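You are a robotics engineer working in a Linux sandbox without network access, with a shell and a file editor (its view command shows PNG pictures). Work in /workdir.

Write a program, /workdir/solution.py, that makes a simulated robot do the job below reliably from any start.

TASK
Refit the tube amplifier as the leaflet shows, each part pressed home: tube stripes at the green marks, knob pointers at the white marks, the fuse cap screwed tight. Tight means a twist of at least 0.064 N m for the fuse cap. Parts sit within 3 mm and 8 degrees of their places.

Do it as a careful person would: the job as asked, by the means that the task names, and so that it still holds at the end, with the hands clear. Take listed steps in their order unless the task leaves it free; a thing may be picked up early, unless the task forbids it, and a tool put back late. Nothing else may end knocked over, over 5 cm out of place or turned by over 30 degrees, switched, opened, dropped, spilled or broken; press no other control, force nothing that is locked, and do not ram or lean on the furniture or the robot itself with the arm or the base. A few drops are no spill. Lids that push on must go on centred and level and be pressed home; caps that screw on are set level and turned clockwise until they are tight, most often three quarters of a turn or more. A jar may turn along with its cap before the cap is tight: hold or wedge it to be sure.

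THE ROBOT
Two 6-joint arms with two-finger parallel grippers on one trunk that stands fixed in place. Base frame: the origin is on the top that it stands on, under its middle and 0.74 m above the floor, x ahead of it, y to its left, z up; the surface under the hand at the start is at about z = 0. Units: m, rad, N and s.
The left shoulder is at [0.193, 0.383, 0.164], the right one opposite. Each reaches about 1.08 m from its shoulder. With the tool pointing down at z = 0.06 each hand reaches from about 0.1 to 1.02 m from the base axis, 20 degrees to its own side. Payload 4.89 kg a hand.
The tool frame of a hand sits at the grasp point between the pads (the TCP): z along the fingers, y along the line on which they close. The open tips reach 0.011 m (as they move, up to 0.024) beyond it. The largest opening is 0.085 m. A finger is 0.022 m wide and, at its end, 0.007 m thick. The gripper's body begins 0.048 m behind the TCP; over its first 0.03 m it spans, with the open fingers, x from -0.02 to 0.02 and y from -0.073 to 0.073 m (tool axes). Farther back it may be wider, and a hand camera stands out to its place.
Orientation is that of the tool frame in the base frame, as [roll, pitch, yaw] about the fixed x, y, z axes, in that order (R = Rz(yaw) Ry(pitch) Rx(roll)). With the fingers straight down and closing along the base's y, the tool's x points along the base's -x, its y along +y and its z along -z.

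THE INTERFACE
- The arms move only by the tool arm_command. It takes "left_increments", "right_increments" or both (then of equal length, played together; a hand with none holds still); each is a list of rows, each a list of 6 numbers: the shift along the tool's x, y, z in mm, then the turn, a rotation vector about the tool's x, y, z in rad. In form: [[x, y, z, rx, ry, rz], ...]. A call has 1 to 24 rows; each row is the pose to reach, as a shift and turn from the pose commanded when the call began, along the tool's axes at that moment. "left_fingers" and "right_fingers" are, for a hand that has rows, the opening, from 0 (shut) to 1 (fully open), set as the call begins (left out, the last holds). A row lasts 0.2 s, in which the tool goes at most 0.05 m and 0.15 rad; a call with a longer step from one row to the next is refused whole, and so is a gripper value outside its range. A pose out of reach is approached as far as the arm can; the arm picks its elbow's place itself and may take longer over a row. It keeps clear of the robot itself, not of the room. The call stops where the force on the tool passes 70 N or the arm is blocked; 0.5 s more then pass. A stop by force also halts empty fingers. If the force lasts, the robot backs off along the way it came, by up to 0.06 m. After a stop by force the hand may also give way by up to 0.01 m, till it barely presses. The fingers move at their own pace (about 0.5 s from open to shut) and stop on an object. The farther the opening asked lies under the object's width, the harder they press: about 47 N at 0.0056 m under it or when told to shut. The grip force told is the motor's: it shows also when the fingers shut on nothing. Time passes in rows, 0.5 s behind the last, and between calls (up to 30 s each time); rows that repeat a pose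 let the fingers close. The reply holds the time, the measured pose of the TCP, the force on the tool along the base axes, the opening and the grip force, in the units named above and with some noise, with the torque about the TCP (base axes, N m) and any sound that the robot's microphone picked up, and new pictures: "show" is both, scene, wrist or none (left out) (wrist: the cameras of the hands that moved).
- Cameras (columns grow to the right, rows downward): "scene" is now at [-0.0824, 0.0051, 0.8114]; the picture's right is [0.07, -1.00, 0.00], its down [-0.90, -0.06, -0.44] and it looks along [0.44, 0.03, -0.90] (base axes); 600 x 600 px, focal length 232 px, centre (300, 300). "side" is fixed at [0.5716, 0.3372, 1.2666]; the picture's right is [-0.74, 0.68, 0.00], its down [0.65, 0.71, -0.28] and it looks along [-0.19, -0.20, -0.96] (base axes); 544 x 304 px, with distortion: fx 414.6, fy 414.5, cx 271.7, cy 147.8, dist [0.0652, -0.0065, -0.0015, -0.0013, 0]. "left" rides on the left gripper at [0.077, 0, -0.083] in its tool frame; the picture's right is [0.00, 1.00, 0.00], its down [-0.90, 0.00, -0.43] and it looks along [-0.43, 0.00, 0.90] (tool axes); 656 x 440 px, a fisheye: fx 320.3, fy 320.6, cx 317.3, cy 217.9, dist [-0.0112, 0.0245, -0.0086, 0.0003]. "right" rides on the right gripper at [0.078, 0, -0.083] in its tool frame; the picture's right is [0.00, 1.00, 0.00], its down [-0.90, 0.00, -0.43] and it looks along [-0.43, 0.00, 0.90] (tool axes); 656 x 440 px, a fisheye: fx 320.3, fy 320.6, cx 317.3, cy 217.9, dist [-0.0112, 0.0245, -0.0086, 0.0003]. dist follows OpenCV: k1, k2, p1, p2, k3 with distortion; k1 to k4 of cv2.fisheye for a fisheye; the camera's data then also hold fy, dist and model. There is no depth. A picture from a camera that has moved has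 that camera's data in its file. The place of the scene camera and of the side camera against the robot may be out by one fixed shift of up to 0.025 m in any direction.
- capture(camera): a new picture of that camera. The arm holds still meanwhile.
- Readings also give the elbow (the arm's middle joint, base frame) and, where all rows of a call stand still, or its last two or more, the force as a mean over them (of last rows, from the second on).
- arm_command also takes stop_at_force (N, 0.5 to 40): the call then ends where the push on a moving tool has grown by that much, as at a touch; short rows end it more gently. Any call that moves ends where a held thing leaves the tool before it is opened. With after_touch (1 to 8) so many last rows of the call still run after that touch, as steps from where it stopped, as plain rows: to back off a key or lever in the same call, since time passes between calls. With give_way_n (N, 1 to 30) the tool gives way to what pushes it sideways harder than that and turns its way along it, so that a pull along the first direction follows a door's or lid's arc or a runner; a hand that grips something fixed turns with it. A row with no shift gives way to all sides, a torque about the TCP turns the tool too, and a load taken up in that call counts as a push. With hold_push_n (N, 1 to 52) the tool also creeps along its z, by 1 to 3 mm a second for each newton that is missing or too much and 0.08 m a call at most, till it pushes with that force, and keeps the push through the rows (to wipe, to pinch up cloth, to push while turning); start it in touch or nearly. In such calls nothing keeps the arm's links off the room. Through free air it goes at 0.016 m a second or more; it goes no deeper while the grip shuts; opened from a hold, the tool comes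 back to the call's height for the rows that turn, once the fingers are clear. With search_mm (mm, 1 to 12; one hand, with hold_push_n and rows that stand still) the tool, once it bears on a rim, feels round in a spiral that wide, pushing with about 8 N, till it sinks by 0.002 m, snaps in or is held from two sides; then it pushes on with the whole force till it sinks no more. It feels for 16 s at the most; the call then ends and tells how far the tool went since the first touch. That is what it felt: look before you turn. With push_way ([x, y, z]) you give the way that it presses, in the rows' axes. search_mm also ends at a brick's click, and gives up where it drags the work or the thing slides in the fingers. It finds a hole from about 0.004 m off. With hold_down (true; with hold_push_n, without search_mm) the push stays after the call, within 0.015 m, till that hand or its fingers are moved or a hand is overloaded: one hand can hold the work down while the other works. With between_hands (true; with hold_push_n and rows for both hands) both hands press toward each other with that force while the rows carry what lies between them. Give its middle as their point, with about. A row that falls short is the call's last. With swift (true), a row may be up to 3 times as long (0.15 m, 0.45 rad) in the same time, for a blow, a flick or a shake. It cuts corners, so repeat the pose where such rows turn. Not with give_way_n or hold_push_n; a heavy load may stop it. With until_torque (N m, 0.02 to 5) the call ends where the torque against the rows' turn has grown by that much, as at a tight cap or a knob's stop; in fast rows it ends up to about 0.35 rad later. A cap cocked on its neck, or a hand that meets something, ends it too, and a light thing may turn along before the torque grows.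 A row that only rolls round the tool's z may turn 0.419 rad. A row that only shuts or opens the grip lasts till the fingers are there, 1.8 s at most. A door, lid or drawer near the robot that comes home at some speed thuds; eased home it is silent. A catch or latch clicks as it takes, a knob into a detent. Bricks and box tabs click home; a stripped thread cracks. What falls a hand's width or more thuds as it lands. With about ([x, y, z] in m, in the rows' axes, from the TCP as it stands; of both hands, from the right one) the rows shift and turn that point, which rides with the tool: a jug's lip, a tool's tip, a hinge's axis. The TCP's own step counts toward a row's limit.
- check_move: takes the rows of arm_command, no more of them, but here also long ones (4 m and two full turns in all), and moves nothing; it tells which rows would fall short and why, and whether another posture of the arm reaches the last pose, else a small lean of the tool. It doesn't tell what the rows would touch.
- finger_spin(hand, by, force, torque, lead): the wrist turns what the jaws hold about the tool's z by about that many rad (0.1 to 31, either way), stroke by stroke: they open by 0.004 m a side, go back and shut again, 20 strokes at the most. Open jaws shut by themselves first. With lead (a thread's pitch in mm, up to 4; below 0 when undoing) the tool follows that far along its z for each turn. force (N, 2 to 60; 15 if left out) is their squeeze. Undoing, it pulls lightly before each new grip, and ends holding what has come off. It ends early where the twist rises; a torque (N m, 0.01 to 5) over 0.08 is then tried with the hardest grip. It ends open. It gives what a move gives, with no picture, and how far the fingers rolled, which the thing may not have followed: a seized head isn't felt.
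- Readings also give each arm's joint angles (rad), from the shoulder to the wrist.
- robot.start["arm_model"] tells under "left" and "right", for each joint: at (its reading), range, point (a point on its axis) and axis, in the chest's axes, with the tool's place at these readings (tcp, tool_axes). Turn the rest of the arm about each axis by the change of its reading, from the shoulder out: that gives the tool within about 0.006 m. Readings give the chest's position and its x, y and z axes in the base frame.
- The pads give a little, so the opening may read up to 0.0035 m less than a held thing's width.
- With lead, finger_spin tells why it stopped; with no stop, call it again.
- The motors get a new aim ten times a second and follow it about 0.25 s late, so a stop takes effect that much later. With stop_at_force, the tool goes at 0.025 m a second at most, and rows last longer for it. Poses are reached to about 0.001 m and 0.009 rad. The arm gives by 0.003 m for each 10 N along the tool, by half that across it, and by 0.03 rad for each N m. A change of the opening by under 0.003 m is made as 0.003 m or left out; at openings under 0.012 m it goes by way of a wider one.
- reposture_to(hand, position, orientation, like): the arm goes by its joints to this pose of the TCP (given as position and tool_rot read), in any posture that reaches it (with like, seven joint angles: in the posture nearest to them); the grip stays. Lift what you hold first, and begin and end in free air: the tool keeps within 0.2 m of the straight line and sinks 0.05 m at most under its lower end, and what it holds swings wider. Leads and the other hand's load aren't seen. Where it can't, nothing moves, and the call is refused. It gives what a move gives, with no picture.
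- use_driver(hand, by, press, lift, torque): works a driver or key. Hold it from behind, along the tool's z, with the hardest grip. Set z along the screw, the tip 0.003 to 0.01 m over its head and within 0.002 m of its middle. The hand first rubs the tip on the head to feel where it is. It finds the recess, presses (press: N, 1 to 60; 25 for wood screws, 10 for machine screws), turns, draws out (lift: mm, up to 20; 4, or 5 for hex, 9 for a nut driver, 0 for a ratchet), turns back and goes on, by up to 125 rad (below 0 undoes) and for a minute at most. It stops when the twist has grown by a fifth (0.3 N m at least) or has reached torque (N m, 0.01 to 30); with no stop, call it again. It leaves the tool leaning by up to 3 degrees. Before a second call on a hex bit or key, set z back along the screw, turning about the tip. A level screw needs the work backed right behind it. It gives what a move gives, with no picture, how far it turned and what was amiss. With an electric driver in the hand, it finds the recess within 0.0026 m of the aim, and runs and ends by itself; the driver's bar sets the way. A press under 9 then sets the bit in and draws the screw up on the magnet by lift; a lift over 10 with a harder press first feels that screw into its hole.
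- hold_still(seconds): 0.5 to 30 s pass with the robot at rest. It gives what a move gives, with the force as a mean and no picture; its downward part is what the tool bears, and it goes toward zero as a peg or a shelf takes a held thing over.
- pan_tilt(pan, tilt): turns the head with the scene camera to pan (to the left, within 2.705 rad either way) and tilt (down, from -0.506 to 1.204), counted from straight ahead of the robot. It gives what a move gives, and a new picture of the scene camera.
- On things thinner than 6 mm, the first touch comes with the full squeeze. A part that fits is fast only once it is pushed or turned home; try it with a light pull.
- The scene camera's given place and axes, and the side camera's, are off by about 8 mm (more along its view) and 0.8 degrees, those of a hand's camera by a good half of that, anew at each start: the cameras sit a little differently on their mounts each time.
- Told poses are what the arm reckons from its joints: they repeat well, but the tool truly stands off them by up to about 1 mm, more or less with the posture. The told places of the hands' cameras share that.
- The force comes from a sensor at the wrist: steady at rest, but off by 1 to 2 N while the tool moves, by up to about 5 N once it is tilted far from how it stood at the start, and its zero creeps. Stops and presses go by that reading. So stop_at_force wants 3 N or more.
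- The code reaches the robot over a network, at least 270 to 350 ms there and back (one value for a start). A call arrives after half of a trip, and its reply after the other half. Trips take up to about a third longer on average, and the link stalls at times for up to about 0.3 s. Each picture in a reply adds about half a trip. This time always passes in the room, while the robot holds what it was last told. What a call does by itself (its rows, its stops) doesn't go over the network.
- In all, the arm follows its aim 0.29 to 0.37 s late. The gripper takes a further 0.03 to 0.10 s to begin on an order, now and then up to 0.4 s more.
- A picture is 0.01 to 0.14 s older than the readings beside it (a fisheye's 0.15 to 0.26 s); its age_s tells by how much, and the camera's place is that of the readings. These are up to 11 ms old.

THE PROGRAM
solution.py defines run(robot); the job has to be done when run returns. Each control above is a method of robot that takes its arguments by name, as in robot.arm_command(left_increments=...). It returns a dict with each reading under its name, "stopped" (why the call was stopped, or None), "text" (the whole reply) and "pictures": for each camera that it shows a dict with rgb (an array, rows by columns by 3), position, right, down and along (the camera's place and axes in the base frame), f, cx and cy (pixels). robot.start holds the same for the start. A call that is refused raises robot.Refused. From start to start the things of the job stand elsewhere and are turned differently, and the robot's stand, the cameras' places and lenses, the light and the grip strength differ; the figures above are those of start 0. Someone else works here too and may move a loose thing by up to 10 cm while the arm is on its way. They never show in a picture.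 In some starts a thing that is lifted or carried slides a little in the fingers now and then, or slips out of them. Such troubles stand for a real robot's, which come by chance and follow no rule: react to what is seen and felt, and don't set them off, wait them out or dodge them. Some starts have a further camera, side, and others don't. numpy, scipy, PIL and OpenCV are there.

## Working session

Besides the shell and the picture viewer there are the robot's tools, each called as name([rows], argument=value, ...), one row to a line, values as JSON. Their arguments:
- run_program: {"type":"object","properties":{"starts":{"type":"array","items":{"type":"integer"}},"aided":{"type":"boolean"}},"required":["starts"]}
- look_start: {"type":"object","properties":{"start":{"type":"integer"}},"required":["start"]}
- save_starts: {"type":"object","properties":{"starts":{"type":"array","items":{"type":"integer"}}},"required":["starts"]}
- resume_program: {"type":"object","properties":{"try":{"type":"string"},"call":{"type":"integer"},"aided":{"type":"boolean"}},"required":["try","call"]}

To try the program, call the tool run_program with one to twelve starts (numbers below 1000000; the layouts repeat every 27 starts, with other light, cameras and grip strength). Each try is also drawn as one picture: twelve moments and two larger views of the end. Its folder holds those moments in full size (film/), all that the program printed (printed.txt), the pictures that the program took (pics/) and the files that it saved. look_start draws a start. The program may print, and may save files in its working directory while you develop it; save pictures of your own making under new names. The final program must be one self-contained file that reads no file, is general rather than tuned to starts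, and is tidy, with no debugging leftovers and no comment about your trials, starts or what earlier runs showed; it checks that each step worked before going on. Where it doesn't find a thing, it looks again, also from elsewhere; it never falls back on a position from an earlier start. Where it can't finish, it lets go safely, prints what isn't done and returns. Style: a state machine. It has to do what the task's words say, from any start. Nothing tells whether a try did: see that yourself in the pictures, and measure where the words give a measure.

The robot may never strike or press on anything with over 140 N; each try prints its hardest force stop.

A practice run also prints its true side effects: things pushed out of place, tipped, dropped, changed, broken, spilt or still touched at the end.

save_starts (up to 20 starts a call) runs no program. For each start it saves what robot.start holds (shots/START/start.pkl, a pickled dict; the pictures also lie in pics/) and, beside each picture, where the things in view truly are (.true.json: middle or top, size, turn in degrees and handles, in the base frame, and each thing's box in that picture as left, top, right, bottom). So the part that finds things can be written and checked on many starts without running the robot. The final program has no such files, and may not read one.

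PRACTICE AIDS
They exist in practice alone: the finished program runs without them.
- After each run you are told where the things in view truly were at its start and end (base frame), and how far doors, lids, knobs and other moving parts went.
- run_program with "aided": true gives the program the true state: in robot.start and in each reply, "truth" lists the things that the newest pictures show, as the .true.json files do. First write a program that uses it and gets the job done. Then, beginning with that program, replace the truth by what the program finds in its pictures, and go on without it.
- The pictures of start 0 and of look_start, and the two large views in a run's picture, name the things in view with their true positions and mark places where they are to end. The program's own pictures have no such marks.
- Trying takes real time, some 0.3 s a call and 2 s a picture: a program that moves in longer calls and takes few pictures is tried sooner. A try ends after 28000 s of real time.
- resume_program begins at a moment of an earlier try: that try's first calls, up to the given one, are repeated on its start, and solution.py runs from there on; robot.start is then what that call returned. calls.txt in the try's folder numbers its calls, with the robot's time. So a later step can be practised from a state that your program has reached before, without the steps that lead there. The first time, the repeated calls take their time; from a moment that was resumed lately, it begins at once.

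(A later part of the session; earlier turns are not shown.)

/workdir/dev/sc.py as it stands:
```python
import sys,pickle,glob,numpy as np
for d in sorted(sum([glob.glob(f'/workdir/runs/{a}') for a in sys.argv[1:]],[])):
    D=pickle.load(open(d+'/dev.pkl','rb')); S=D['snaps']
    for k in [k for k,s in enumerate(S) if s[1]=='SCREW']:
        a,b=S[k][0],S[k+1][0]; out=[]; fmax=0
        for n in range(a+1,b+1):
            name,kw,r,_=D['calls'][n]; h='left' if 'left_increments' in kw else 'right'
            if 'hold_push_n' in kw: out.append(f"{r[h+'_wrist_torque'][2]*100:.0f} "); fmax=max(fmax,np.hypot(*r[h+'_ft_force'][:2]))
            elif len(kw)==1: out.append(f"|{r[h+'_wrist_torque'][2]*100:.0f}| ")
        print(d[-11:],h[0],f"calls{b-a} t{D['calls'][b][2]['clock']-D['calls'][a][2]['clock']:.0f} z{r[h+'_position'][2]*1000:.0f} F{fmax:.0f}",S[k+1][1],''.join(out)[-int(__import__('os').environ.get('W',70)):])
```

```bash
cd /workdir; cat src/k_arms.py src/i_room.py; cat dev/hook.py
```

```text
# ---------------------------------------------------------------- driving the arms

ROW_SHIFT, ROW_TURN, ROWS_PER_CALL = 0.044, 0.13, 22


class Setback(Exception):
    """A step did not work out."""


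class Dropped(Setback):
    def __init__(self, hand, kind):
        super().__init__(f"the {kind} slipped out of the {hand} hand")
        self.kind = kind


class OutOfReach(Setback):
    def __init__(self, pose):
        super().__init__(f"the {pose.hand} arm fell short of {pose.position.round(3)}")
        self.pose = pose


def stations(rows):
    """Shares of a way that is so many rows long.  The last steps are short, so that the arm settles on its aim."""
    left = np.r_[np.linspace(rows, 0.27, max(int(np.ceil(rows - 0.27)), 0) + 1)[1:], 0.09, 0.0]
    return 1 - left[left < rows] / rows if rows > 0 else np.ones(1)


class Arms:
    """The robot's two arms: their state, their loads, their cameras and their moves."""

    def __init__(self, robot):
        self.robot, self.reading = robot, dict(robot.start)
        self.cameras = {hand: Camera() for hand in HANDS}
        self.load = dict.fromkeys(HANDS)
        self.snaps = 0

    def pose(self, hand):
        axes = Rotation.from_euler("xyz", self.reading[f"{hand}_tool_rot"]).as_matrix()
        return Pose(hand, np.array(self.reading[f"{hand}_position"], float), axes, self.reading[f"{hand}_grip_width"])

    def joints(self, hand):
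        joints = self.pose(hand).joints
        return np.delete(self.reading[f"{hand}_joint angles"], 2) if joints is None else joints

    def twist(self, hand):
        """The torque with which the tool turns its load clockwise, seen from above."""
        return self.reading[f"{hand}_wrist_torque"][2]

    def carried(self, hand):
        """The hand's load in the base frame."""
        return self.load[hand].moved(self.pose(hand))

    def solids(self, hand):
        return link_solids(hand, self.joints(hand)) + self.pose(hand).boxes() + (self.carried(hand).solids() if self.load[hand] else [])

    def note(self, reply):
        """Take in the readings of a reply, and notice a load that has left its hand."""
        self.reading.update(reply)
        self.snaps += "heard: snap" in reply["text"]
        for hand, load in self.load.items():
            if load and self.pose(hand).opening < 0.5 * grip_width(load):
                self.load[hand] = None
                raise Dropped(hand, load.kind)

    def look(self, hand):
        """Take a picture.  Only the palm can hide a load; any part of the robot can hide what is on the table."""
        self.note(self.robot.capture(camera=hand))
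        *fingers, palm = self.pose(hand).bodies()[:11]
        links = POST + link_solids(hand, self.joints(hand)) + link_solids(other(hand), self.joints(other(hand)))
        rest = fingers + self.pose(other(hand)).bodies() + [link.skin() for link in links]
        return View(self.cameras[hand], self.reading["pictures"][hand], self.pose(hand).position,
                    [palm] if any(self.load.values()) else [palm] + rest)

    def play(self, poses, opening=None, **options):
        """Take a tool through these poses.  Returns whether the robot stopped on the way."""
        hand = poses[0].hand
        if opening is not None:
            options[f"{hand}_fingers"] = float(np.clip(opening / WIDEST, 0, 1))
        for first in range(0, len(poses), ROWS_PER_CALL):
            start, batch = self.pose(hand), poses[first:first + ROWS_PER_CALL]
            rows = [np.r_[(pose.position - start.position) @ start.axes / MM, rotvec(start.axes.T @ pose.axes)].tolist() for pose in batch]
            try:
                self.note(self.robot.arm_command(**{f"{hand}_increments": rows}, **options))
            except self.robot.Refused as refusal:
                raise Setback(f"the {hand} arm refused a move: {refusal}") from None
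            if "out of reach" in self.reading["text"] and not self.pose(hand).is_near(batch[-1], 3 * MM):
                raise OutOfReach(poses[-1])
            if self.reading["stopped"]:
                return True
        return False

    def line(self, goal, step=ROW_SHIFT, **options):
        """Move a tool in a straight line, by this much a row.  Returns whether the robot stopped on the way."""
        start = self.pose(goal.hand)
        shift, swing = goal.position - start.position, rotvec(goal.axes @ start.axes.T)
        shares = stations(max(np.linalg.norm(shift) / step, np.linalg.norm(swing) / ROW_TURN))
        return self.play([Pose(goal.hand, start.position + share * shift, turn(swing, share) @ start.axes) for share in shares], **options)

    def approach(self, goal):
        """Move a tool in a straight line that is meant to be free, but stop at a touch."""
        if self.line(goal, 0.02, stop_at_force=8):
            raise Setback(f"the {goal.hand} hand touched something on its way")

    def follow(self, hand, waypoints, opening=None):
        """Move an arm along straight lines in joint space."""
        poses = []
        for start, end in zip(waypoints, waypoints[1:]):
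            joints = sweep(start, end, 0.01)
            tcps, axes, _ = forward(hand, joints)
            turns = Rotation.from_matrix(axes[1:] @ axes[:-1].transpose(0, 2, 1)).magnitude()
            rows = np.r_[0, np.cumsum(np.maximum(np.linalg.norm(np.diff(tcps, axis=0), axis=1) / ROW_SHIFT, turns / ROW_TURN))]
            if rows[-1] > 1e-3:
                poses += poses_at(hand, np.stack([np.interp(stations(rows[-1]) * rows[-1], rows, angles) for angles in joints.T], -1))
        if self.play(poses or [self.pose(hand)], opening):
            raise Setback(f"the {hand} arm was stopped on its way: {self.reading['stopped']}")

    def push(self, hand, force, poses=None, **options):
        """Push straight down with this force while the tool stands still or goes through these poses."""
        pose = self.pose(hand)
        return self.play(poses or [pose] * 3, hold_push_n=force, push_way=(-Z @ pose.axes).tolist(), **options)

    def press(self, hand, forces):
        """Push down ever harder till something snaps.  Returns whether it did."""
        for force in forces:
            if not self.snaps:
                self.push(hand, force)
        return self.snaps > 0

    def set_fingers(self, hand, opening):
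        self.play([self.pose(hand)] * 2, opening)

    def grip(self, hand, part):
        """Shut the fingers on a part that lies between them, and check that they hold it."""
        opening = self.pose(hand).opening
        self.set_fingers(hand, 0.0)
        load = part.relative(self.pose(hand))
        load = replace(load, middle=load.middle * (1, 0, 1), axis=unit(load.axis * (1, 0, 1)))
        if not -3.5 * MM < self.pose(hand).opening - grip_width(load) < 4 * MM:
            self.set_fingers(hand, opening)
            raise Setback(f"the {hand} hand did not get hold of the {part.kind}")
        self.load[hand] = load

    def let_go(self, hand, spare):
        self.load[hand] = None
        self.set_fingers(hand, self.pose(hand).opening + spare)


# ---------------------------------------------------------------- room to move

REST_POSTURES = [np.array([pan, lift, elbow, lift + elbow, np.pi / 2, 0.0])
                 for pan, lift, elbow in ((-0.9, -0.25, 1.65), (-1.7, -0.1, 1.5), (-2.8, 0.15, 1.35))]
TRAVEL_MARGIN, LINK_MARGIN, SELF_MARGIN = 0.022, 0.008, 0.03


class Obstacles:
    def __init__(self, solids):
        self.solids = solids
        skins = [solid.skin() for solid in solids]
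        self.low = np.array([skin.min(0) for skin in skins]) - 2 * MM
        self.high = np.array([skin.max(0) for skin in skins]) + 2 * MM

    def distances(self, points, enough):
        """How far each point is from the nearest solid, or enough if it is farther."""
        flat = points.reshape(-1, 3).T.copy()
        distances = np.full(flat.shape[1], float(enough))
        low, high = self.low - enough, self.high + enough
        for k in np.flatnonzero(((flat.min(1) < high) & (flat.max(1) > low)).all(1)):
            near = ((flat > low[k, :, None]) & (flat < high[k, :, None])).all(0)
            if near.any():
                distances[near] = np.minimum(distances[near], self.solids[k].distance(flat.T[near]))
        return distances.reshape(points.shape[:-1])

    def room(self, points, enough):
        return self.distances(points, enough).min()

    def link_room(self, hand, joints, enough):
        """For rows of joint angles, how near the arm's links above the shoulder come, less their margin."""
        rooms = [self.distances(np.linspace(end, start, count, endpoint=k > 0), enough + radius + LINK_MARGIN).min(0) - radius - LINK_MARGIN
                 for k, ((start, end, radius), count) in enumerate(zip(forward(hand, joints)[2], (7, 4, 10, 4, 4, 4)))]
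        return np.min(rooms, 0)


def carried_points(opening, load=None):
    """Points of the gripper and its load, in tool axes."""
    return np.vstack([hand_points(round(opening / MM), 20)] + [solid.skin(3) for solid in (load.solids() if load else [])])


def self_room(hand, joints):
    """For rows of joint angles, how near the wrist and the gripper come to the arm's own upper arm and shoulder."""
    tcps, axes, links = forward(hand, joints)
    balls = [(hand_points(round(WIDEST / MM), 45) @ axes.transpose(0, 2, 1) + tcps[:, None], 0.0)]
    balls += [(np.linspace(start, end, 4, axis=1), radius) for start, end, radius in links[3:6]]
    room = np.inf
    for (points, thickness), (start, end, radius) in product(balls, (links[0], links[6], links[7])):
        along, offsets = (end - start)[:, None], points - start[:, None]
        share = np.clip((offsets * along).sum(-1, keepdims=True) / (along ** 2).sum(-1, keepdims=True), 0, 1)
        room = np.minimum(room, np.linalg.norm(offsets - share * along, axis=-1).min(1) - radius - thickness)
    return room


def is_usual(hand, joints):
    """Whether a posture keeps the tool low and is the one that the arm takes by itself for that pose."""
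    pose = poses_at(hand, joints)[0]
    return pose.position[2] < 0.6 and pose.joints is not None and np.allclose(pose.joints, joints, atol=0.01)


def sweep(start, end, step):
    """Rows of joint angles on the straight line between two postures."""
    return np.linspace(start, end, int(np.abs((end - start) * (1, 1, 1, 0.6, 0.6, 0.3)).max() / step) + 2)


def find_route(hand, start, goal, points, obstacles, trail, random):
    """Waypoints in joint space that keep the arm and these points of its tool clear, or None.

    It tries straight and raised ways, then the trail that leads back along the way it came, then random detours."""
    def room(joints):
        tcps, axes, _ = forward(hand, joints)
        tool = obstacles.distances(tcps[:, None] + points @ axes.transpose(0, 2, 1), TRAVEL_MARGIN).min(1)
        return np.min([tool, obstacles.link_room(hand, joints, TRAVEL_MARGIN), self_room(hand, joints) + TRAVEL_MARGIN - SELF_MARGIN], 0)

    def is_clear(*waypoints):
        joints = np.vstack([sweep(a, b, 0.04) for a, b in zip(waypoints, waypoints[1:])])
        needed = [end_room - 2 * MM + 0.02 * np.abs(joints - end)[:, :4].max(1) for end, end_room in zip((start, goal), ends)]
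        needed = np.minimum(np.minimum(*needed), TRAVEL_MARGIN - 2 * MM)
        return all((room(joints[rows]) >= needed[rows]).all() for rows in (slice(None, None, 5), slice(None)))

    def raised(joints, z):
        pose = poses_at(hand, joints)[0]
        lifted = pose.shifted(max(z - pose.position[2], 0) * Z).joints
        return joints if lifted is None else lifted

    ends = room(np.array([start, goal]))
    for z in (0.0, 0.16, 0.24, 0.32, 0.4):
        first, last = raised(start, z), raised(goal, z)
        for waypoints in ([start, first, goal], [start, last, goal], [start, first, last, goal]):
            if is_clear(*waypoints):
                return waypoints
    first, last = (next(raised(end, z) for z in (0.32, 0.24, 0.16, 0.0) if not z or is_clear(end, raised(end, z))) for end in (start, goal))
    for count in range(len(trail)):
        if is_clear(start, *trail[:count + 1], last, goal):
            return [start, *trail[:count + 1], last, goal]
    for spread in np.linspace(0.1, 0.9, 200):
        via = np.clip(first + (last - first) * random.random(6) + spread * random.normal(size=6) * (1, 1, 1, 0.5, 0.5, 1), *JOINT_RANGE.T)
        if is_usual(hand, via) and is_clear(via, via) and is_clear(first, via) and is_clear(via, last):
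            return [start, first, via, last, goal]
    return None


# ================================================================ development wrapper (not part of the final program)
import pickle, time, traceback, resource
RESUME = None
STOP_AFTER = None
SCRIPT = None
class Spy:
    def __init__(s, robot):
        s.r, s.start, s.Refused, s.n, s.calls, s.last = robot, robot.start, robot.Refused, 0, {}, robot.start
    def __getattr__(s, name):
        def call(**kw):
            s.n += 1
            try: reply = getattr(s.r, name)(**kw)
            except s.r.Refused as e:
                LOG(f'   #{s.n} REFUSED {e}'); raise
            s.last = reply
            s.calls[s.n] = (name, kw, {k: v for k, v in reply.items() if k != 'pictures'}, {h: {k: v for k, v in p.items() if k != 'rgb'} for h, p in reply['pictures'].items()})
            ex = [x for x in reply['text'].split('\n') if x and not x.startswith(('clock', 'left_', 'right_', 'chest', 'head', 'left joints', 'right joints', 'truth', 'picture'))]
            opts = {k: v for k, v in kw.items() if not k.endswith(('increments', 'push_way', 'camera'))}
            if name == 'arm_command' and (ex or set(opts) - {'left_fingers', 'right_fingers', 'stop_at_force'}) and not (opts.get('hold_push_n') == 4 and not ex):
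                h = 'left' if 'left_increments' in kw else 'right'
                ex = [('touch' if 'as much as was asked' in x else x[:230]) for x in ex]
                LOG(f"   #{s.n} {h[0]} {opts} {mm(reply[h + '_position'])} F{reply[h + '_ft_force']} Tz{reply[h + '_wrist_torque'][2]} w{reply[h + '_grip_width'] * 1000:.1f} {ex}")
            return reply
        return call
def mm(v): return '(' + ' '.join(f'{x * 1000:.1f}' for x in v) + ')'
def dg(v): return 'None' if v is None else f'{np.degrees(heading(v)):.1f}'
def LOG(x):
    with open('log.txt', 'a') as f: f.write(x + '\n')
def plain(x):
    if isinstance(x, (Part, Frame, Camera)): return (type(x).__name__, {k: plain(v) for k, v in x.__dict__.items()})
    if isinstance(x, Pose): return ('Pose', {k: getattr(x, k) for k in ('hand', 'position', 'axes', 'opening')})
    if isinstance(x, list): return [plain(v) for v in x]
    if isinstance(x, dict): return {k: plain(v) for k, v in x.items()}
    return x
def fancy(x):
    if isinstance(x, tuple) and len(x) == 2 and isinstance(x[0], str) and x[0] in ('Part', 'Frame', 'Camera', 'Pose'): return globals()[x[0]](**{k: fancy(v) for k, v in x[1].items()})
    if isinstance(x, list): return [fancy(v) for v in x]
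    if isinstance(x, dict): return {k: fancy(v) for k, v in x.items()}
    return x
TNAME = {'brown tube': 'brown based', 'black tube': 'black based', 'red tube': 'red based', 'capacitor': 'capacitor', 'shield can': 'shield can', 'knob': 'knob', 'fuse': 'cartridge', 'fuse cap': 'cap '}
def versus(spy, part):
    T = [t for t in spy.last.get('truth', []) if TNAME[part.kind] in t['name'] + ' ' and np.linalg.norm(t['centre'] - part.middle) < 0.04]
    if not T: return ''
    t = min(T, key=lambda t: np.linalg.norm(t['centre'] - part.middle))
    return f" | err{mm(part.middle - t['centre'])} yaw{t['yaw']} tilt{t['tilt']}"
def snapshot(job):
    b = job.bench
    return plain(dict(bench={k: v for k, v in b.__dict__.items()}, load=job.arms.load, cameras=job.arms.cameras, out=job.planner.avoided,
                      index=next((k for k, p in enumerate(b.loose) if p is job.part), None),
                      job={k: v for k, v in job.__dict__.items() if k not in ('arms', 'bench', 'planner', 'views') and not callable(v)}))
def restore(job, snap):
    snap = fancy(snap); job.bench.__dict__.update(snap['bench']); job.arms.load, job.arms.cameras, job.planner.avoided = snap['load'], snap['cameras'], snap['out']
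    job.__dict__.update(snap['job'])
    if snap['index'] is not None: job.part = job.bench.loose[snap['index']]
def run(robot):
    spy = Spy(robot); job = Job(spy); snaps, events = [], []; first = [None]
    if RESUME:
        n, name, snap = [x for x in pickle.load(open(f'/workdir/runs/{RESUME[0]}/dev.pkl', 'rb'))['snaps'] if x[0] == RESUME[1]][0]
        restore(job, snap); spy.n = n; first[0] = State[name]
    def save(): pickle.dump(dict(calls=spy.calls, snaps=snaps, events=events), open('dev.pkl', 'wb'))
    step, look, sight, measure, loc = job.step, job.arms.look, job.sight, job.measure, locate
    def step_(state):
        if first[0]: state, first[0] = first[0], None
        if STOP_AFTER and len(job.bench.fitted) >= STOP_AFTER: return State.FINISH
        snaps.append((spy.n, state.name, snapshot(job)))
        LOG(f"#{spy.n} t{job.arms.reading['clock']:.0f} cpu{time.process_time():.0f} {state.name} {job.kind} {len(job.bench.fitted)}" + (f' {mm(job.part.middle)}' if state.name == 'INSPECT' else ''))
        out = step(state)
        if state.name == 'SURVEY': LOG(f"   missing {[(k, job.bench.missing(k)) for k in SEATS if job.bench.missing(k)]} mem{resource.getrusage(0).ru_maxrss // 1024}")
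        if state.name in ('ENTER', 'PRESS') and job.holder: LOG(f'   depth {job.depth() * 1000:.1f}')
        if state.name in ('SURVEY', 'RELEASE', 'RECOVER', 'TAMP'): save()
        return out
    def look_(hand):
        view = look(hand); view.n = spy.n; return view
    def sight_(hand):
        before = job.part; ok = sight(hand); p = job.part
        events.append(('sight', [spy.n], plain(before), plain(p), ok))
        LOG(f'   #{spy.n} sight {hand[0]} {ok} d{mm(p.middle - before.middle)} s{p.score:.2f} ax{dg(p.axis)}{f' c{p.certainty:.2f}' if p.certainty else ''}{'' if p.mark is None else f' mark{dg(p.mark)} z{p.mark[2]:.2f}'}' + versus(spy, p)); return ok
    def measure_(hand, views, *a, **k):
        before = job.arms.load[hand]; p = measure(hand, views, *a, **k); l = job.arms.load[hand]
        events.append(('measure', [v.n for v in views], hand, plain(before), plain(l)))
        LOG(f'   #{spy.n} measure {hand[0]} foot{mm(l.at(0))} d{mm(l.at(0) - before.at(0))} ax{mm(l.axis)} s{p.score:.2f}{f' c{p.certainty:.2f}' if p.certainty else ''}{'' if l.mark is None else f' mark{l.mark.round(2)} world{dg(p.mark)}'}' + versus(spy, p)); return p
    def loc_(views, amp, *a):
        f, c = loc(views, amp, *a); LOG(f'   locate n{c} d{mm(f.origin - amp.origin)} a{np.degrees(f.angle):.2f}'); return f, c
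    job.step, job.arms.look, job.sight, job.measure = step_, look_, sight_, measure_
    globals().update(locate=loc_, print=lambda *a: LOG('!! ' + ' '.join(map(str, a))))
    try: SCRIPT(job, spy) if SCRIPT else job.run()
    except Exception: LOG('!! ' + traceback.format_exc()); raise
    finally: save()
```

```bash
cd /workdir; cat src/h_bench.py; ls runs | tail -20; for r in runs/022*; do echo $r; grep -c . $r/log.txt; grep -c SCREW $r/log.txt; done
```

```text
# ---------------------------------------------------------------- the bench

LYING = TUBES + ("capacitor", "shield can")
LEAST_SCORE = {"brown tube": 0.35, "black tube": 0.39, "red tube": 0.37, "capacitor": 0.45, "shield can": 0.37,
               "fuse": 0.3, "fuse cap": 0.38, "knob": 0.37}
LEAST_SCORE_IN_RACK = {"brown tube": 0.29, "black tube": 0.19, "red tube": 0.28, "fuse": 0.1}
RACK_FLOOR = {"fuse": 0.004, **dict.fromkeys(TUBES, 0.006)}


class Bench:
    """Where the fixtures stand, and which parts lie loose or are fitted."""

    def __init__(self, amplifier):
        self.amplifier, self.rack, self.leaflet = amplifier, None, None
        self.top = self.bare = None
        self.loose, self.fitted, self.mistakes, self.doubted = [], [], [], []
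        self.fallen = set()

    def large_solids(self):
        amplifier, leaflet = self.amplifier, self.leaflet
        lean = np.arctan2(LEAFLET_DEPTH, LEAFLET_HEIGHT)
        board = Box(leaflet(np.array([LEAFLET_DEPTH / 2 + 4, 0, LEAFLET_HEIGHT / 2]) * MM), turn(Z, leaflet.angle) @ turn(Y, lean),
                    np.array([5, LEAFLET_HALF, np.hypot(LEAFLET_DEPTH, LEAFLET_HEIGHT) / 2 + 4]) * MM)
        back = leaflet.box((LEAFLET_DEPTH / 2, -LEAFLET_HALF, 0), (LEAFLET_DEPTH + 50, LEAFLET_HALF + 5, LEAFLET_HEIGHT / 2))
        transformers = [amplifier.box((48, side * 97, 57), (102, side * 163, 117)) for side in (-1, 1)]
        return [amplifier.box((-117, -166, 0), (108, 166, 57)), board, back] + transformers

    def rack_solid(self):
        return self.rack.box((-RACK_HALF, -RACK_HALF, 0), (RACK_HALF, RACK_HALF, RACK_Z / MM))

    def fittings(self):
        """The sockets, clamps, shafts and the fuse holder."""
        sizes = {"brown tube": (17, SOCKET_Z), "black tube": (17, SOCKET_Z), "red tube": (17, SOCKET_Z),
                 "capacitor": (18, CLAMP_Z), "fuse": (8.5, HOLDER_Z), "knob": (5, SHAFT_Z)}
        return [Cylinder(self.amplifier([x * MM, y * MM, DECK_Z]), self.amplifier([x * MM, y * MM, top]), radius * MM)
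                for kind, (radius, top) in sizes.items() for x, y in SEATS[kind]]

    def fitted_parts(self):
        return [standing(kind, self.amplifier([x * MM, y * MM, 0]), HOME_Z[kind]) for kind, (x, y) in self.fitted]

    def solids(self, leave_out=None):
        parts = [solid for part in self.loose + self.fitted_parts() if part is not leave_out for solid in part.solids()]
        return self.large_solids() + [self.rack_solid()] + self.fittings() + POST + parts

    @property
    def in_sight(self):
        return clear_of(self.large_solids() + [self.rack_solid()])

    def sight_of(self, part):
        """A test like in_sight for the points of a loose part, which the other parts may hide as well."""
        others = [solid for thing in self.loose + self.fitted_parts() if thing is not part and gap(thing.middle, part.middle) < 0.2
                  for solid in thing.solids()]
        return clear_of(self.large_solids() + [self.rack_solid()] + others)

    def in_rack(self, part):
        return part.is_upright and np.abs(self.rack.local(part.middle)[:2]).max() < RACK_HALF * MM and part.kind in RACK_FLOOR

    def free_holes(self):
        holes = [self.rack([x * RACK_PITCH, y * RACK_PITCH, 0]) for x, y in product((-1, 0, 1), repeat=2)]
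        return [hole for hole in holes if all(gap(hole, part.middle) > 0.02 for part in self.loose)]

    def on_amplifier(self, part):
        return part.middle[2] > DECK_Z and self.large_solids()[0].distance(at_height(part.middle, DECK_Z / 2)) < 0

    def next_seat(self, kind):
        return SEATS[kind][sum(fitted == kind for fitted, _ in self.fitted)]

    def seat(self, kind, z):
        """The point at this height over the next free seat of a kind."""
        return self.amplifier([*np.multiply(self.next_seat(kind), MM), z])

    def missing(self, kind):
        return len(SEATS[kind]) - sum(part.kind == kind for part in self.loose + self.fitted_parts())

    def least_score(self, part):
        """How well a part has to fit the views of a survey to be believed."""
        return (LEAST_SCORE_IN_RACK if self.in_rack(part) else LEAST_SCORE)[part.kind]

    def is_possible(self, part):
        """Whether a part is over the table and in nothing else but a hole."""
        core = np.array([part.at(share * part.shape.length) for share in (0.3, 0.5, 0.7)])
        core = core[core[:, 2] > RACK_Z + 5 * MM] if self.in_rack(part) else core
        return read_map(self.top, part.middle) and all(solid.distance(core).min() > 0.4 * part.shape.radius for solid in self.solids())

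    def refutations(self, part):
        """How often a closer look has shown that there is no such part at this place."""
        return sum(wrong.kind == part.kind and gap(wrong.middle, part.middle) < 0.01 for wrong in self.mistakes)

    def accept(self, candidates, last_resort=False):
        """Add the best of these fits, as far as parts of their kinds are missing.  One that was refuted before has to wait."""
        for part in sorted(candidates, key=lambda part: self.refutations(part) + self.least_score(part) - part.score):
            if part.score > self.least_score(part) and self.missing(part.kind) and self.is_possible(part):
                (self.doubted if self.refutations(part) and not last_resort else self.loose).append(part)

    def find_in_rack(self, views):
        """Add the tubes and the fuse that stand in the rack's holes."""
        self.accept([fit_upright(standing(kind, hole, RACK_FLOOR[kind]), views, MM, self.in_sight)
                     for hole in self.free_holes() for kind in TUBES if self.missing(kind)])
        holes = self.free_holes()
        if self.missing("fuse") and holes:
            table = TableMap(views, RACK_Z)
            wood = [table.colour("wood")[np.linalg.norm((table.points - hole)[..., :2], axis=-1) < 9 * MM].mean() for hole in holes]
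            self.accept([replace(standing("fuse", holes[np.argmax(wood)], RACK_FLOOR["fuse"]), score=1.0)])

    def unclaimed(self, table):
        """The places of a map that lie over the table top and in nothing known."""
        return self.top & np.all([solid.distance(table.points) > 4 * MM for solid in self.solids()], 0)

    def find_flat(self, views, table, spare):
        """Add parts that stand or lie flat on the table, from so many more guesses than there are parts missing."""
        allowed, fits = self.unclaimed(table), []
        for kind in filter(self.missing, SEATS):
            count = self.missing(kind) + spare
            if kind in LYING:
                guesses = table.guesses(kind, lying_axes(kind, SHAPES[kind].resting_rise), 0.0, allowed, count)
                fits += [fit_resting(guess, views, 4 * MM, self.in_sight) for guess in guesses]
            elif kind != "fuse":
                guesses = table.guesses(kind, [Z], 0.0, allowed, count) if kind == "knob" else cap_guesses(views, allowed, count)
                fits += [fit_upright(guess, views, 3 * MM, self.in_sight) for guess in guesses]
        self.accept(fits)

    def find_leaning(self, views):
        table = TableMap(views, 0.028, self.large_solids())
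        allowed = self.unclaimed(table)
        self.accept([fit_resting(guess, views, 5 * MM, self.in_sight, lean=0.2)
                     for kind in filter(self.missing, LYING) for rise in (-0.7, -0.3, 0.3, 0.7)
                     for guess in table.guesses(kind, lying_axes(kind, rise), 0.0, allowed, 2)])

    def find_fallen(self, views, support):
        """Add parts of the kinds that may have fallen, where they have come to rest on top of this box."""
        floor, fits = support.middle[2] + support.half[2], []
        for kind in filter(self.missing, sorted(self.fallen)):
            table = TableMap(views, floor + np.clip(SHAPES[kind].radius, 5 * MM, 0.015), self.large_solids() if floor < DECK_Z / 2 else ())
            allowed = self.unclaimed(table) & (support.distance(table.points * (1, 1, 0) + (floor - MM) * Z) < 0)
            axes = [*lying_axes(kind, SHAPES[kind].resting_rise)] + [-Z] * (kind in SHORT)
            fits += [(fit_upright if guess.is_on_end else fit_resting)(guess, views, 3 * MM, self.in_sight)
                     for guess in table.guesses(kind, axes, floor, allowed, 8)]
        self.accept(fits)

    def survey(self, views):
        """Find the rack, the leaflet and all loose parts anew."""
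        self.rack, self.leaflet = find_rack(views)[0], find_leaflet(views, self.amplifier)[0]
        self.top, self.bare = find_table(views)
        self.loose, self.doubted = [], []
        self.find_fallen(views, self.rack_solid())
        self.find_in_rack(views)
        table = TableMap(views, 0.015, self.large_solids())
        for spare in (2, 6):
            self.find_flat(views, table, spare)
        self.find_fallen(views, TABLE)
        if any(map(self.missing, LYING)):
            self.find_leaning(views)
        self.find_fallen(views, self.large_solids()[0])
        self.accept(self.doubted, True)
019_start2
019_start3
019_start4
019_start6
020_start35
020_start37
020_start41
020_start42
020_start47
020_start50
020_start52
020_start53
021_start41
021_start47
021_start50
021_start53
022_start41
022_start47
022_start50
022_start53
runs/022_start41
351
0
runs/022_start47
309
1
runs/022_start50
744
0
runs/022_start53
341
0
```

```bash
cd /workdir; grep -n '!!' runs/022_start47/log.txt | cut -c1-160 | head -40; echo; grep -n -A25 SCREW runs/022_start47/log.txt | cut -c1-200 | head -60; echo; grep '!!' runs/022_start53/log.txt | cut -c1-160 | uniq -c | head -40; cd dev; python sc.py '022*' | cut -c1-600
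```

```text
5:!! drop knob foot(219.2 -246.9 78.1) tilt30
8:!! drop knob foot(165.8 -377.7 72.5) tilt35
12:!! the left arm fell short of [ 0.259 -0.405  0.086]
13:!! drop knob foot(268.3 -404.3 44.0) tilt18
15:!! the left arm fell short of [ 0.258 -0.405  0.102]
18:!! Setback: the left arm fell short of [0.402 0.635 0.4  ].
21:!! Setback: the left arm fell short of [ 0.252 -0.406  0.113].
24:!! Setback: the left arm fell short of [ 0.252 -0.406  0.113].
27:!! Setback: the left arm fell short of [ 0.252 -0.406  0.113].
30:!! Setback: the left arm fell short of [ 0.252 -0.406  0.113].
33:!! Setback: the left arm fell short of [ 0.252 -0.406  0.113].
36:!! Setback: the left arm fell short of [ 0.252 -0.406  0.113].
39:!! Setback: the left arm fell short of [ 0.252 -0.406  0.113].
42:!! Setback: the left arm fell short of [ 0.252 -0.406  0.113].
45:!! Setback: the left arm fell short of [ 0.252 -0.406  0.113].
48:!! Setback: the left arm fell short of [ 0.252 -0.406  0.113].
51:!! Setback: the left arm fell short of [ 0.252 -0.406  0.113].
54:!! drop fuse foot(359.3 200.4 97.4) tilt29
57:!! drop black tube foot(390.8 244.6 95.6) tilt10
130:!! Setback: the right hand touched something on its way.
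218:!! Setback: the left arm fell short of [ 0.111 -0.285  0.029].
270:!! Setback: the left arm fell short of [ 0.111 -0.285  0.029].
290:!! Setback: the left arm fell short of [ 0.111 -0.284  0.029].
305:!! There is no way to grip the knob.
309:!! Not fitted: knob, knob, fuse, black tube, black tube, black tube, brown tube, capacitor, capacitor, red tube, red tube, red tube, shield can, shield can,

152:#434 t1175 cpu294 SCREW fuse cap 1
153-#487 t1264 cpu294 RELEASE fuse cap 1
154-#489 t1268 cpu294 CHOOSE knob 2
155-#489 t1268 cpu304 INSPECT knob 2 (290.1 -421.0 9.5)
156-   #492 sight r False d(3.0 0.1 3.3) s0.61 ax-165.2
157-#492 t1284 cpu305 CHOOSE knob 2
158-#492 t1284 cpu308 INSPECT knob 2 (324.8 -430.4 9.5)
159-   #494 sight r True d(0.7 0.8 0.0) s0.52 ax0.0 mark-64.3 z0.00
160-#494 t1291 cpu310 PICK knob 2
161-   #499 sight l True d(0.3 -0.2 0.0) s0.52 ax0.0 mark-64.2 z0.00 | err(-0.2 0.3 -0.5) yaw-154.0 tilt0
162-#502 t1318 cpu312 ASSESS knob 2
163-   #503 measure l foot(-1.2 0.6 30.3) d(-0.8 0.6 0.2) ax(2.2 0.1 -1000.0) s0.52 mark[-0.87 -0.5  -0.  ] world-64.3 | err(1.4 -0.0 -0.6) yaw-155.0 tilt0
164-#503 t1318 cpu313 ALIGN knob 2
165-   locate n11 d(-0.1 1.5 0.0) a-0.08
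166-   locate n7 d(-0.2 -0.0 0.0) a-0.19
167-   #508 measure l foot(0.0 0.9 30.0) d(1.3 0.4 -0.3) ax(1.5 0.3 -1000.0) s0.52 mark[-0.85 -0.52 -0.  ] world-1.5
168-#508 t1328 cpu314 ENTER knob 2
169-   #510 l {'stop_at_force': 5} (255.5 74.5 94.5) F[-0.5, -0.4, -0.6] Tz-0.03 w22.9 ['touch']
170-   depth 8.5
171-#510 t1333 cpu314 PRESS knob 2
172-   #511 l {'hold_push_n': 24} (255.6 74.3 90.2) F[-6.8, 6.8, 27.6] Tz-0.02 w22.9 []
173-   depth 12.8
174-#511 t1335 cpu314 TAMP knob 2
175-   #515 l {'stop_at_force': 4} (255.4 75.9 102.8) F[-0.2, 0.3, 0.7] Tz-0.04 w0.0 ['touch']
176-   #516 l {'hold_push_n': 38} (256.0 76.0 101.6) F[-6.7, 8.2, 33.5] Tz-0.05 w0.0 ['heard: snap']
177-#518 t1349 cpu314 CHOOSE knob 3

      1 !! the left arm fell short of [ 0.102 -0.166  0.085]
      1 !! drop knob foot(108.7 -174.7 38.1) tilt16
      1 !! the right arm fell short of [ 0.297 -0.199  0.098]
      1 !! drop knob foot(306.4 -200.1 61.8) tilt24
      1 !! drop knob foot(323.0 -278.6 65.2) tilt32
      1 !! drop fuse cap foot(377.3 -277.6 80.0) tilt30
      1 !! drop fuse foot(195.9 372.6 87.4) tilt29
      1 !! drop black tube foot(260.4 415.6 103.3) tilt3
      1 !! Setback: the knob slipped out of the left hand.
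      1 !! Not fitted: knob, fuse cap, fuse, black tube, black tube, black tube, brown tube, capacitor, capacitor, red tube, red tube, red tube, shield can, shield can,
022_start47 r calls53 t89 z105 F28 RELEASE 1 -1 -1 0 -1 |-3| 2 2 1 -1 2 0 2 0 0 |-3| 3 4 4 6 4 3 4 3 0 |1| 10 10 
```

```bash
cd /workdir; cat dev/sc.py; sed -n 5,26p runs/022_start47/log.txt | cut -c1-420; sed -n 212,220p runs/022_start47/log.txt | cut -c1-420; cat src/b_solids.py | sed -n 60,166p
```

```text
import sys,pickle,glob,numpy as np
for d in sorted(sum([glob.glob(f'/workdir/runs/{a}') for a in sys.argv[1:]],[])):
    D=pickle.load(open(d+'/dev.pkl','rb')); S=D['snaps']
    for k in [k for k,s in enumerate(S) if s[1]=='SCREW']:
        a,b=S[k][0],S[k+1][0]; out=[]; fmax=0
        for n in range(a+1,b+1):
            name,kw,r,_=D['calls'][n]; h='left' if 'left_increments' in kw else 'right'
            if 'hold_push_n' in kw: out.append(f"{r[h+'_wrist_torque'][2]*100:.0f} "); fmax=max(fmax,np.hypot(*r[h+'_ft_force'][:2]))
            elif len(kw)==1: out.append(f"|{r[h+'_wrist_torque'][2]*100:.0f}| ")
        print(d[-11:],h[0],f"calls{b-a} t{D['calls'][b][2]['clock']-D['calls'][a][2]['clock']:.0f} z{r[h+'_position'][2]*1000:.0f} F{fmax:.0f}",S[k+1][1],''.join(out)[-int(__import__('os').environ.get('W',70)):])
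!! drop knob foot(219.2 -246.9 78.1) tilt30
#66 t165 cpu33 PICK knob 0
   #69 sight l True d(1.3 1.1 0.0) s0.57 ax0.0 mark-17.7 z0.00 | err(0.6 0.6 -0.5) yaw-107.0 tilt0
!! drop knob foot(165.8 -377.7 72.5) tilt35
#75 t190 cpu37 PICK knob 0
   #78 sight l True d(2.6 1.2 0.0) s0.53 ax0.0 mark-95.7 z0.00 | err(0.6 1.2 -0.5) yaw176.0 tilt0
   #82 l {} (257.9 -405.1 72.6) F[0.0, 0.7, -0.1] Tz-0.02 w22.1 ['left hand out of reach, approached as far as the arm can: row 4 (row 4: the arm would meet the other arm; short by 0.01 m and 0.14 rad)']
!! the left arm fell short of [ 0.259 -0.405  0.086]
!! drop knob foot(268.3 -404.3 44.0) tilt18
   #84 l {} (257.8 -404.8 73.7) F[0.3, 1.0, -0.1] Tz-0.02 w42.1 ['left hand out of reach, approached as far as the arm can: row 1 (row 1: the arm would meet the other arm; short by 0.017 m and 0.0 rad)']
!! the left arm fell short of [ 0.258 -0.405  0.102]
#84 t217 cpu44 PICK fuse cap 0
   #85 l {} (257.8 -404.8 73.7) F[0.3, 0.9, -0.4] Tz-0.02 w42.1 ['left hand out of reach, approached as far as the arm can: row 1 (row 1: the arm would meet the other arm; short by 0.037 m and 0.0 rad)']
!! Setback: the left arm fell short of [0.402 0.635 0.4  ].
#85 t219 cpu45 RECOVER fuse cap 0
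   #86 l {} (257.8 -404.8 73.7) F[0.1, 1.1, -0.3] Tz-0.04 w42.1 ['left hand out of reach, approached as far as the arm can: row 1 (row 1: the arm would meet the other arm; short by 0.017 m and 0.0 rad)']
!! Setback: the left arm fell short of [ 0.252 -0.406  0.113].
#86 t220 cpu45 RECOVER fuse cap 0
   #87 l {} (257.8 -404.8 73.7) F[0.1, 1.0, -0.2] Tz-0.04 w42.1 ['left hand out of reach, approached as far as the arm can: row 1 (row 1: the arm would meet the other arm; short by 0.017 m and 0.0 rad)']
!! Setback: the left arm fell short of [ 0.252 -0.406  0.113].
#87 t222 cpu45 RECOVER fuse cap 0
   #88 l {} (257.8 -404.8 73.7) F[0.1, 0.7, -0.2] Tz-0.02 w42.1 ['left hand out of reach, approached as far as the arm can: row 1 (row 1: the arm would meet the other arm; short by 0.017 m and 0.0 rad)']
#589 t1640 cpu387 NUDGE knob 3
#589 t1640 cpu433 INSPECT knob 3 (89.0 -284.8 14.4)
   #591 sight r True d(0.8 -0.1 0.1) s0.65 ax-179.9 c0.57 | err(0.8 0.1 -0.5) yaw0.0 tilt90
#591 t1673 cpu434 PICK knob 3
   #597 sight l True d(-1.2 -0.1 0.0) s0.60 ax179.9 c1.41 | err(-0.4 -0.0 -0.5) yaw0.0 tilt90
   #598 l {'stop_at_force': 8} (122.4 -284.6 46.6) F[0.1, 0.9, -1.1] Tz-0.01 w45.2 ["left hand out of reach, approached as far as the arm can: row 2 (row 2: the arm would meet the robot's body; short by 0.017 m and 0.0 rad)"]
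!! Setback: the left arm fell short of [ 0.111 -0.285  0.029].
#598 t1704 cpu438 RECOVER knob 3
#599 t1706 cpu438 CHOOSE knob 3
        return np.all([solid.distance(sight_lines).min(1) > 0 for solid in solids], 0)

    return in_sight


def link_solids(hand, joints):
    """The links of an arm as cylinders that reach over their joints."""
    links = [(a[0], b[0], radius, unit(b[0] - a[0]) * radius) for a, b, radius in forward(hand, joints)[2]]
    return [Cylinder(a - over, b + over, radius) for a, b, radius, over in links]


POST = [Cylinder(-0.01 * Z, 0.03 * Z, 0.055), Cylinder(np.array([0, 0, 0.0]), np.array([-0.08, 0, 0.9]), 0.04)]
WIDEST = 0.085


def finger_reach(width):
    """How far the finger tips reach beyond the TCP at this opening."""
    return np.interp(width, [0.0, 0.02, 0.04, 0.06, 0.085], [0.0235, 0.0235, 0.0225, 0.019, 0.011])


def hand_blocks(width):
    """The gripper as flat blocks in tool axes: for each the corners (y, z) of its side and its range of x, in mm."""
    inner, tip = width / 2 / MM, finger_reach(width) / MM
    finger = [([(inner, tip), (inner + 7, tip), (inner + 7, tip - 5), (inner, tip - 5)], (-11, 11)),
              ([(inner, tip - 5), (inner + 13, tip - 6), (inner + 16, tip - 36), (inner, tip - 38)], (-11, 11)),
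              ([(inner + 4, tip - 38), (inner + 24, tip - 37), (inner + 31, tip - 46), (inner + 4, tip - 52)], (-19, 19)),
              ([(inner + 4, tip - 52), (inner + 31, tip - 46), (71, -72), (20, -62)], (-19, 19)),
              ([(20, -62), (71, -72), (71, -92), (20, -92)], (-20, 20))]
    mirrored = [([(-y, z) for y, z in corners], span) for corners, span in finger]
    body = [([(-25, -48), (25, -48), (25, -80), (-25, -80)], (-20, 20)),
            ([(-39, -80), (39, -80), (39, -130), (-39, -130)], (-30, 39)),
            ([(-18, -81), (18, -81), (18, -125), (-18, -125)], (-57, -30)),
            ([(-24, -80), (24, -80), (24, -125), (-24, -125)], (39, 102))]
    return finger + mirrored + body


def block_points(corners, span, pitch):
    """Points on the faces of a block, about a pitch apart."""
    a, b, c, d = np.array(corners, float)
    count = lambda *lengths: int(np.ceil(max(lengths) / pitch)) + 1
    u = np.linspace(0, 1, count(np.linalg.norm(b - a), np.linalg.norm(c - d)))[:, None, None]
    v = np.linspace(0, 1, count(np.linalg.norm(d - a), np.linalg.norm(c - b)))[None, :, None]
    side = (a + u * (b - a)) * (1 - v) + (d + u * (c - d)) * v
    rim = np.vstack([side[0], side[-1], side[1:-1, 0], side[1:-1, -1]])
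    return np.array([(x, y, z) for x in np.linspace(*span, count(span[1] - span[0]))
                     for y, z in (side.reshape(-1, 2) if x in span else rim)]) * MM


@lru_cache(maxsize=None)
def hand_points(width_mm, pitch):
    return np.vstack([block_points(corners, span, pitch) for corners, span in hand_blocks(width_mm * MM)])


@dataclass(frozen=True, eq=False)
class Pose:
    """A hand's TCP, its tool axes and the opening of its fingers."""
    hand: str
    position: np.ndarray
    axes: np.ndarray
    opening: float = WIDEST

    def __call__(self, local):
        return self.position + local @ self.axes.T

    def shifted(self, offset):
        return replace(self, position=self.position + offset)

    def backed(self, distance):
        return self.shifted(-distance * self.axes[:, 2])

    def rolled(self, angle):
        return replace(self, axes=self.axes @ turn(Z, angle))

    def opened(self, spare):
        return replace(self, opening=min(self.opening + spare, WIDEST))

    def is_near(self, pose, distance):
        """Whether the fingers lie within this distance of those of another pose."""
        marks = np.vstack([np.zeros(3), 0.05 * np.eye(3)])
        return np.linalg.norm(self(marks) - pose(marks), axis=1).max() < distance

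    @cached_property
    def joints(self):
        return inverse(self.hand, self.position, self.axes)

    def points(self, pitch):
        return self(hand_points(round(self.opening / MM), pitch))

    def bodies(self):
        """Points on each block of the gripper: ten of the fingers, the palm, and those behind it."""
        return [self(block_points(*block, 12)) for block in hand_blocks(self.opening)]

    def pads(self):
        """The ends of the two fingers as boxes."""
        half = np.array([11, 7, 19]) * MM
        return [Box(self(np.array([0, side * (self.opening / 2 + half[1]), finger_reach(self.opening) - half[2]])), self.axes, half) for side in (-1, 1)]

    def boxes(self):
        """The gripper as a few boxes."""
        tip, side = finger_reach(self.opening) / MM, self.opening / 2 / MM
        blocks = np.array([[(-11, -side - 16, -16), (11, side + 16, tip)], [(-19, -side - 31, -45), (19, side + 31, tip - 37)],
                           [(-20, -71, -92), (20, 71, -45)], [(-57, -39, -130), (102, 39, -80)]]) * MM
        return [Box(self((low + high) / 2), self.axes, (high - low) / 2) for low, high in blocks]


def poses_at(hand, joints, opening=WIDEST):
    return [Pose(hand, tcp, axes, opening) for tcp, axes in zip(*forward(hand, joints)[:2])]
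```

```bash
cd /workdir; cat src/a_geometry.py; cat dev/rl.py
```

```text
"""Refit the tube amplifier in the order of its leaflet.

The hand cameras are calibrated on the amplifier's sockets and survey the table.  A state machine then
takes each part in turn: it looks at it from close by, grips it, passes a lying part to the other hand
so that it hangs upright, measures how it sits in the fingers, presses it home and checks the result.
All lengths are in metres and all angles in radians, in the base frame unless said otherwise.
"""
from dataclasses import dataclass, field, replace
from enum import Enum, auto
from functools import cached_property, lru_cache
from itertools import product

import cv2
import numpy as np
from scipy import ndimage
from scipy.optimize import least_squares
from scipy.spatial.transform import Rotation

MM = 0.001
X, Y, Z = np.eye(3)
DOWN = np.diag([-1.0, 1.0, -1.0])
HANDS = ("left", "right")


# ---------------------------------------------------------------- geometry

def turn(axis, angle):
    return Rotation.from_rotvec(np.asarray(axis) * angle).as_matrix()


def rotvec(matrix):
    return Rotation.from_matrix(matrix).as_rotvec()


def unit(vector):
    return vector / np.linalg.norm(vector, axis=-1, keepdims=True)


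def wrap(angle):
    return (angle + np.pi) % (2 * np.pi) - np.pi


def level(angle):
    """The level unit vector(s) with this heading."""
    return np.stack([np.cos(angle), np.sin(angle), np.zeros_like(angle)], -1)


def heading(vector):
    return np.arctan2(vector[..., 1], vector[..., 0])


def elevation(vector):
    return np.arctan2(vector[2], np.hypot(vector[0], vector[1]))


def rising(angle, rise):
    """The unit vector(s) with this heading and elevation."""
    return level(angle) * np.cos(rise)[..., None] + Z * np.sin(rise)[..., None]


def at_height(point, z):
    return np.array([point[0], point[1], z])


def gap(a, b):
    """The distance of two points, seen from above."""
    return np.hypot(a[0] - b[0], a[1] - b[1])


def facing(angle, tilt=0.0):
    """Fingers down and the camera looking toward this heading; a positive tilt makes it look steeper."""
    return turn(Z, angle) @ turn(Y, tilt) @ DOWN


def frame_about(axis, toward=X):
    """Axes whose z is this axis and whose x leans toward the given direction."""
    z = unit(axis)
    y = unit(np.cross(z, toward + 1e-4 * Y))
    return np.stack([np.cross(y, z), y, z], -1)


def grid(middle, across, along, half_across, half_along, step):
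    """The points of a plane, one per pixel: columns run across, rows along."""
    a = np.arange(-round(half_across / step), round(half_across / step) + 1) * step
    b = np.arange(-round(half_along / step), round(half_along / step) + 1) * step
    return middle + a[None, :, None] * across + b[:, None, None] * along


def peak(values):
    """The index of the largest value, refined by a parabola along each axis, and that value."""
    index = np.array(np.unravel_index(np.argmax(values), values.shape))
    fine = index.astype(float)
    top = values[tuple(index)]
    for axis, step in enumerate(np.eye(values.ndim, dtype=int)):
        if 0 < index[axis] < values.shape[axis] - 1:
            before, after = values[tuple(index - step)], values[tuple(index + step)]
            fine[axis] += 0.5 * (before - after) / min(before - 2 * top + after, -1e-12)
    return fine, float(top)


# ---------------------------------------------------------------- the arms

SHOULDER = np.array([0.06, -0.42, 0.164])
UPPER_ARM, FOREARM, WRIST_SIDE, WRIST_LINK, WRIST_TO_TCP = 0.425, 0.392, 0.134, 0.1, 0.242
JOINT_RANGE = np.array([[-2.9, 2.9], [-1.6, 1.9], [0.25, 2.72], [-1.1, 4.7], [0.35, 2.79], [-3.02, 3.02]])
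MIRROR = {"right": np.array([1.0, 1.0, 1.0]), "left": np.array([1.0, -1.0, 1.0])}


def other(hand):
    return "left" if hand == "right" else "right"


def forward(hand, joints):
    """For rows of joint angles: the TCPs, the tool axes and the links as (start, end, radius)."""
    q = np.atleast_2d(joints).T[:, :, None]
    out, side = level(q[0, :, 0]), level(q[0, :, 0] + np.pi / 2)
    elbow = SHOULDER + UPPER_ARM * (np.sin(q[1]) * out + np.cos(q[1]) * Z)
    wrist = elbow + FOREARM * (np.sin(q[1] + q[2]) * out + np.cos(q[1] + q[2]) * Z)
    pitch = q[1] + q[2] - q[3]
    link = np.cos(pitch) * out - np.sin(pitch) * Z
    z = np.cos(q[4]) * side - np.sin(q[4]) * (np.cos(pitch) * Z + np.sin(pitch) * out)
    x = -np.cos(q[5]) * link - np.sin(q[5]) * np.cross(z, link)
    bend = wrist + WRIST_SIDE * side
    last = bend + WRIST_LINK * link
    lump = SHOULDER + 0.138 * side
    links = [(lump, elbow + 0.138 * side, 0.058), (elbow + 0.14 * side, elbow, 0.062), (elbow, wrist, 0.046),
             (wrist, bend, 0.046), (bend - 0.015 * link, last, 0.046), (last - 0.015 * z, last + 0.125 * z, 0.044),
             (SHOULDER + 0 * side, lump, 0.068), (SHOULDER + 0 * side, SHOULDER - 0.15 * Z + 0 * side, 0.07)]
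    m = MIRROR[hand]
    axes = np.stack([x, np.cross(z, x), z], -1) * np.outer(m, m)
    return (last + WRIST_TO_TCP * z) * m, axes, [(a * m, b * m, r) for a, b, r in links]


def inverse(hand, position, axes):
    """The joint angles, elbow up, that give this tool pose, or None."""
    m = MIRROR[hand]
    x, _, z = (axes * np.outer(m, m)).T
    last = position * m - WRIST_TO_TCP * z - SHOULDER
    distance = np.hypot(last[0], last[1])
    if distance < WRIST_SIDE + 0.02:
        return None
    pan = heading(last) - np.arcsin(WRIST_SIDE / distance)
    out, side = level(pan), level(pan + np.pi / 2)
    pitch = np.arctan2(-z @ out, -z[2])
    link = np.cos(pitch) * out - np.sin(pitch) * Z
    wrist = last - WRIST_LINK * link
    cosine = ((wrist @ out) ** 2 + wrist[2] ** 2 - UPPER_ARM ** 2 - FOREARM ** 2) / (2 * UPPER_ARM * FOREARM)
    if abs(cosine) > 1:
        return None
    elbow = np.arccos(cosine)
    lift = np.arctan2(wrist @ out, wrist[2]) - np.arctan2(FOREARM * np.sin(elbow), UPPER_ARM + FOREARM * cosine)
    joints = np.array([pan, lift, elbow, lift + elbow - pitch, np.arccos(np.clip(z @ side, -1, 1)),
                       np.arctan2(-x @ np.cross(z, link), -x @ link)])
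    return joints if np.all((joints >= JOINT_RANGE[:, 0]) & (joints <= JOINT_RANGE[:, 1])) else None
"""helpers for the folders of dev runs"""
from lib import *
_src=open('/workdir/dev/hook.py').read(); exec(_src[_src.index('def plain'):_src.index('TNAME')])
from PIL import Image
class Run:
    def __init__(s,name):
        s.dir=glob.glob(f'/workdir/runs/{name}')[0]; D=pickle.load(open(s.dir+'/dev.pkl','rb')); s.calls,s.snaps,s.events=D['calls'],D['snaps'],D['events']
        s.cams=fancy(s.snaps[-1][2]['cameras']); s.first=min(s.calls)
        s.caps=[n for n,c in sorted(s.calls.items()) if c[3]]
        s.files=sorted((f for f in glob.glob(s.dir+'/pics/*.png') if not os.path.basename(f).startswith('000')),key=lambda f:int(os.path.basename(f).split('_')[0]))
    def reading(s,n):
        return next(s.calls[k][2] for k in range(n,s.first-1,-1) if k in s.calls and 'clock' in s.calls[k][2])
    def view(s,n):
        (h,pic),=s.calls[n][3].items(); f=s.files[len(s.files)-len(s.caps)+s.caps.index(n)]; assert h in f
        v=mkview(s.cams[h],h,dict(pic,rgb=np.array(Image.open(f).convert('RGB'))),s.reading(n),any(e[0]=='measure' and n in e[1] for e in s.events)); v.n=n; return v
    def snap(s,n):
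        return fancy([x for x in s.snaps if x[0]<=n][-1][2])
    def bench(s,n):
        b=Bench(None); b.__dict__.update(s.snap(n)['bench']); return b
    def event(s,n):
        return [[fancy(x) for x in e] for e in s.events if n in e[1]][-1]
    def part(s,n):
        e=s.event(n)
        if e[0]=='sight': return e[3]
        rd=s.reading(n); h=e[2]
        return e[4].moved(Pose(h,np.array(rd[h+'_position']),Rotation.from_euler('xyz',rd[h+'_tool_rot']).as_matrix()))
    def truth(s,n): return s.calls[n][2].get('truth',[])
if __name__=='__main__':
    R=Run(sys.argv[1]); mode=sys.argv[2]; ns=[int(a) for a in sys.argv[3:]]
    if mode=='full': show([R.view(n).rgb for n in ns],2 if len(ns)<5 else 3,labels=[str(n) for n in ns],scale=1 if len(ns)<5 else 0.75)
    else: show([overlay(R.view(n),R.part(n),r=int(mode),k=max(1,200//int(mode))) for n in ns],4,labels=[str(n) for n in ns])
```

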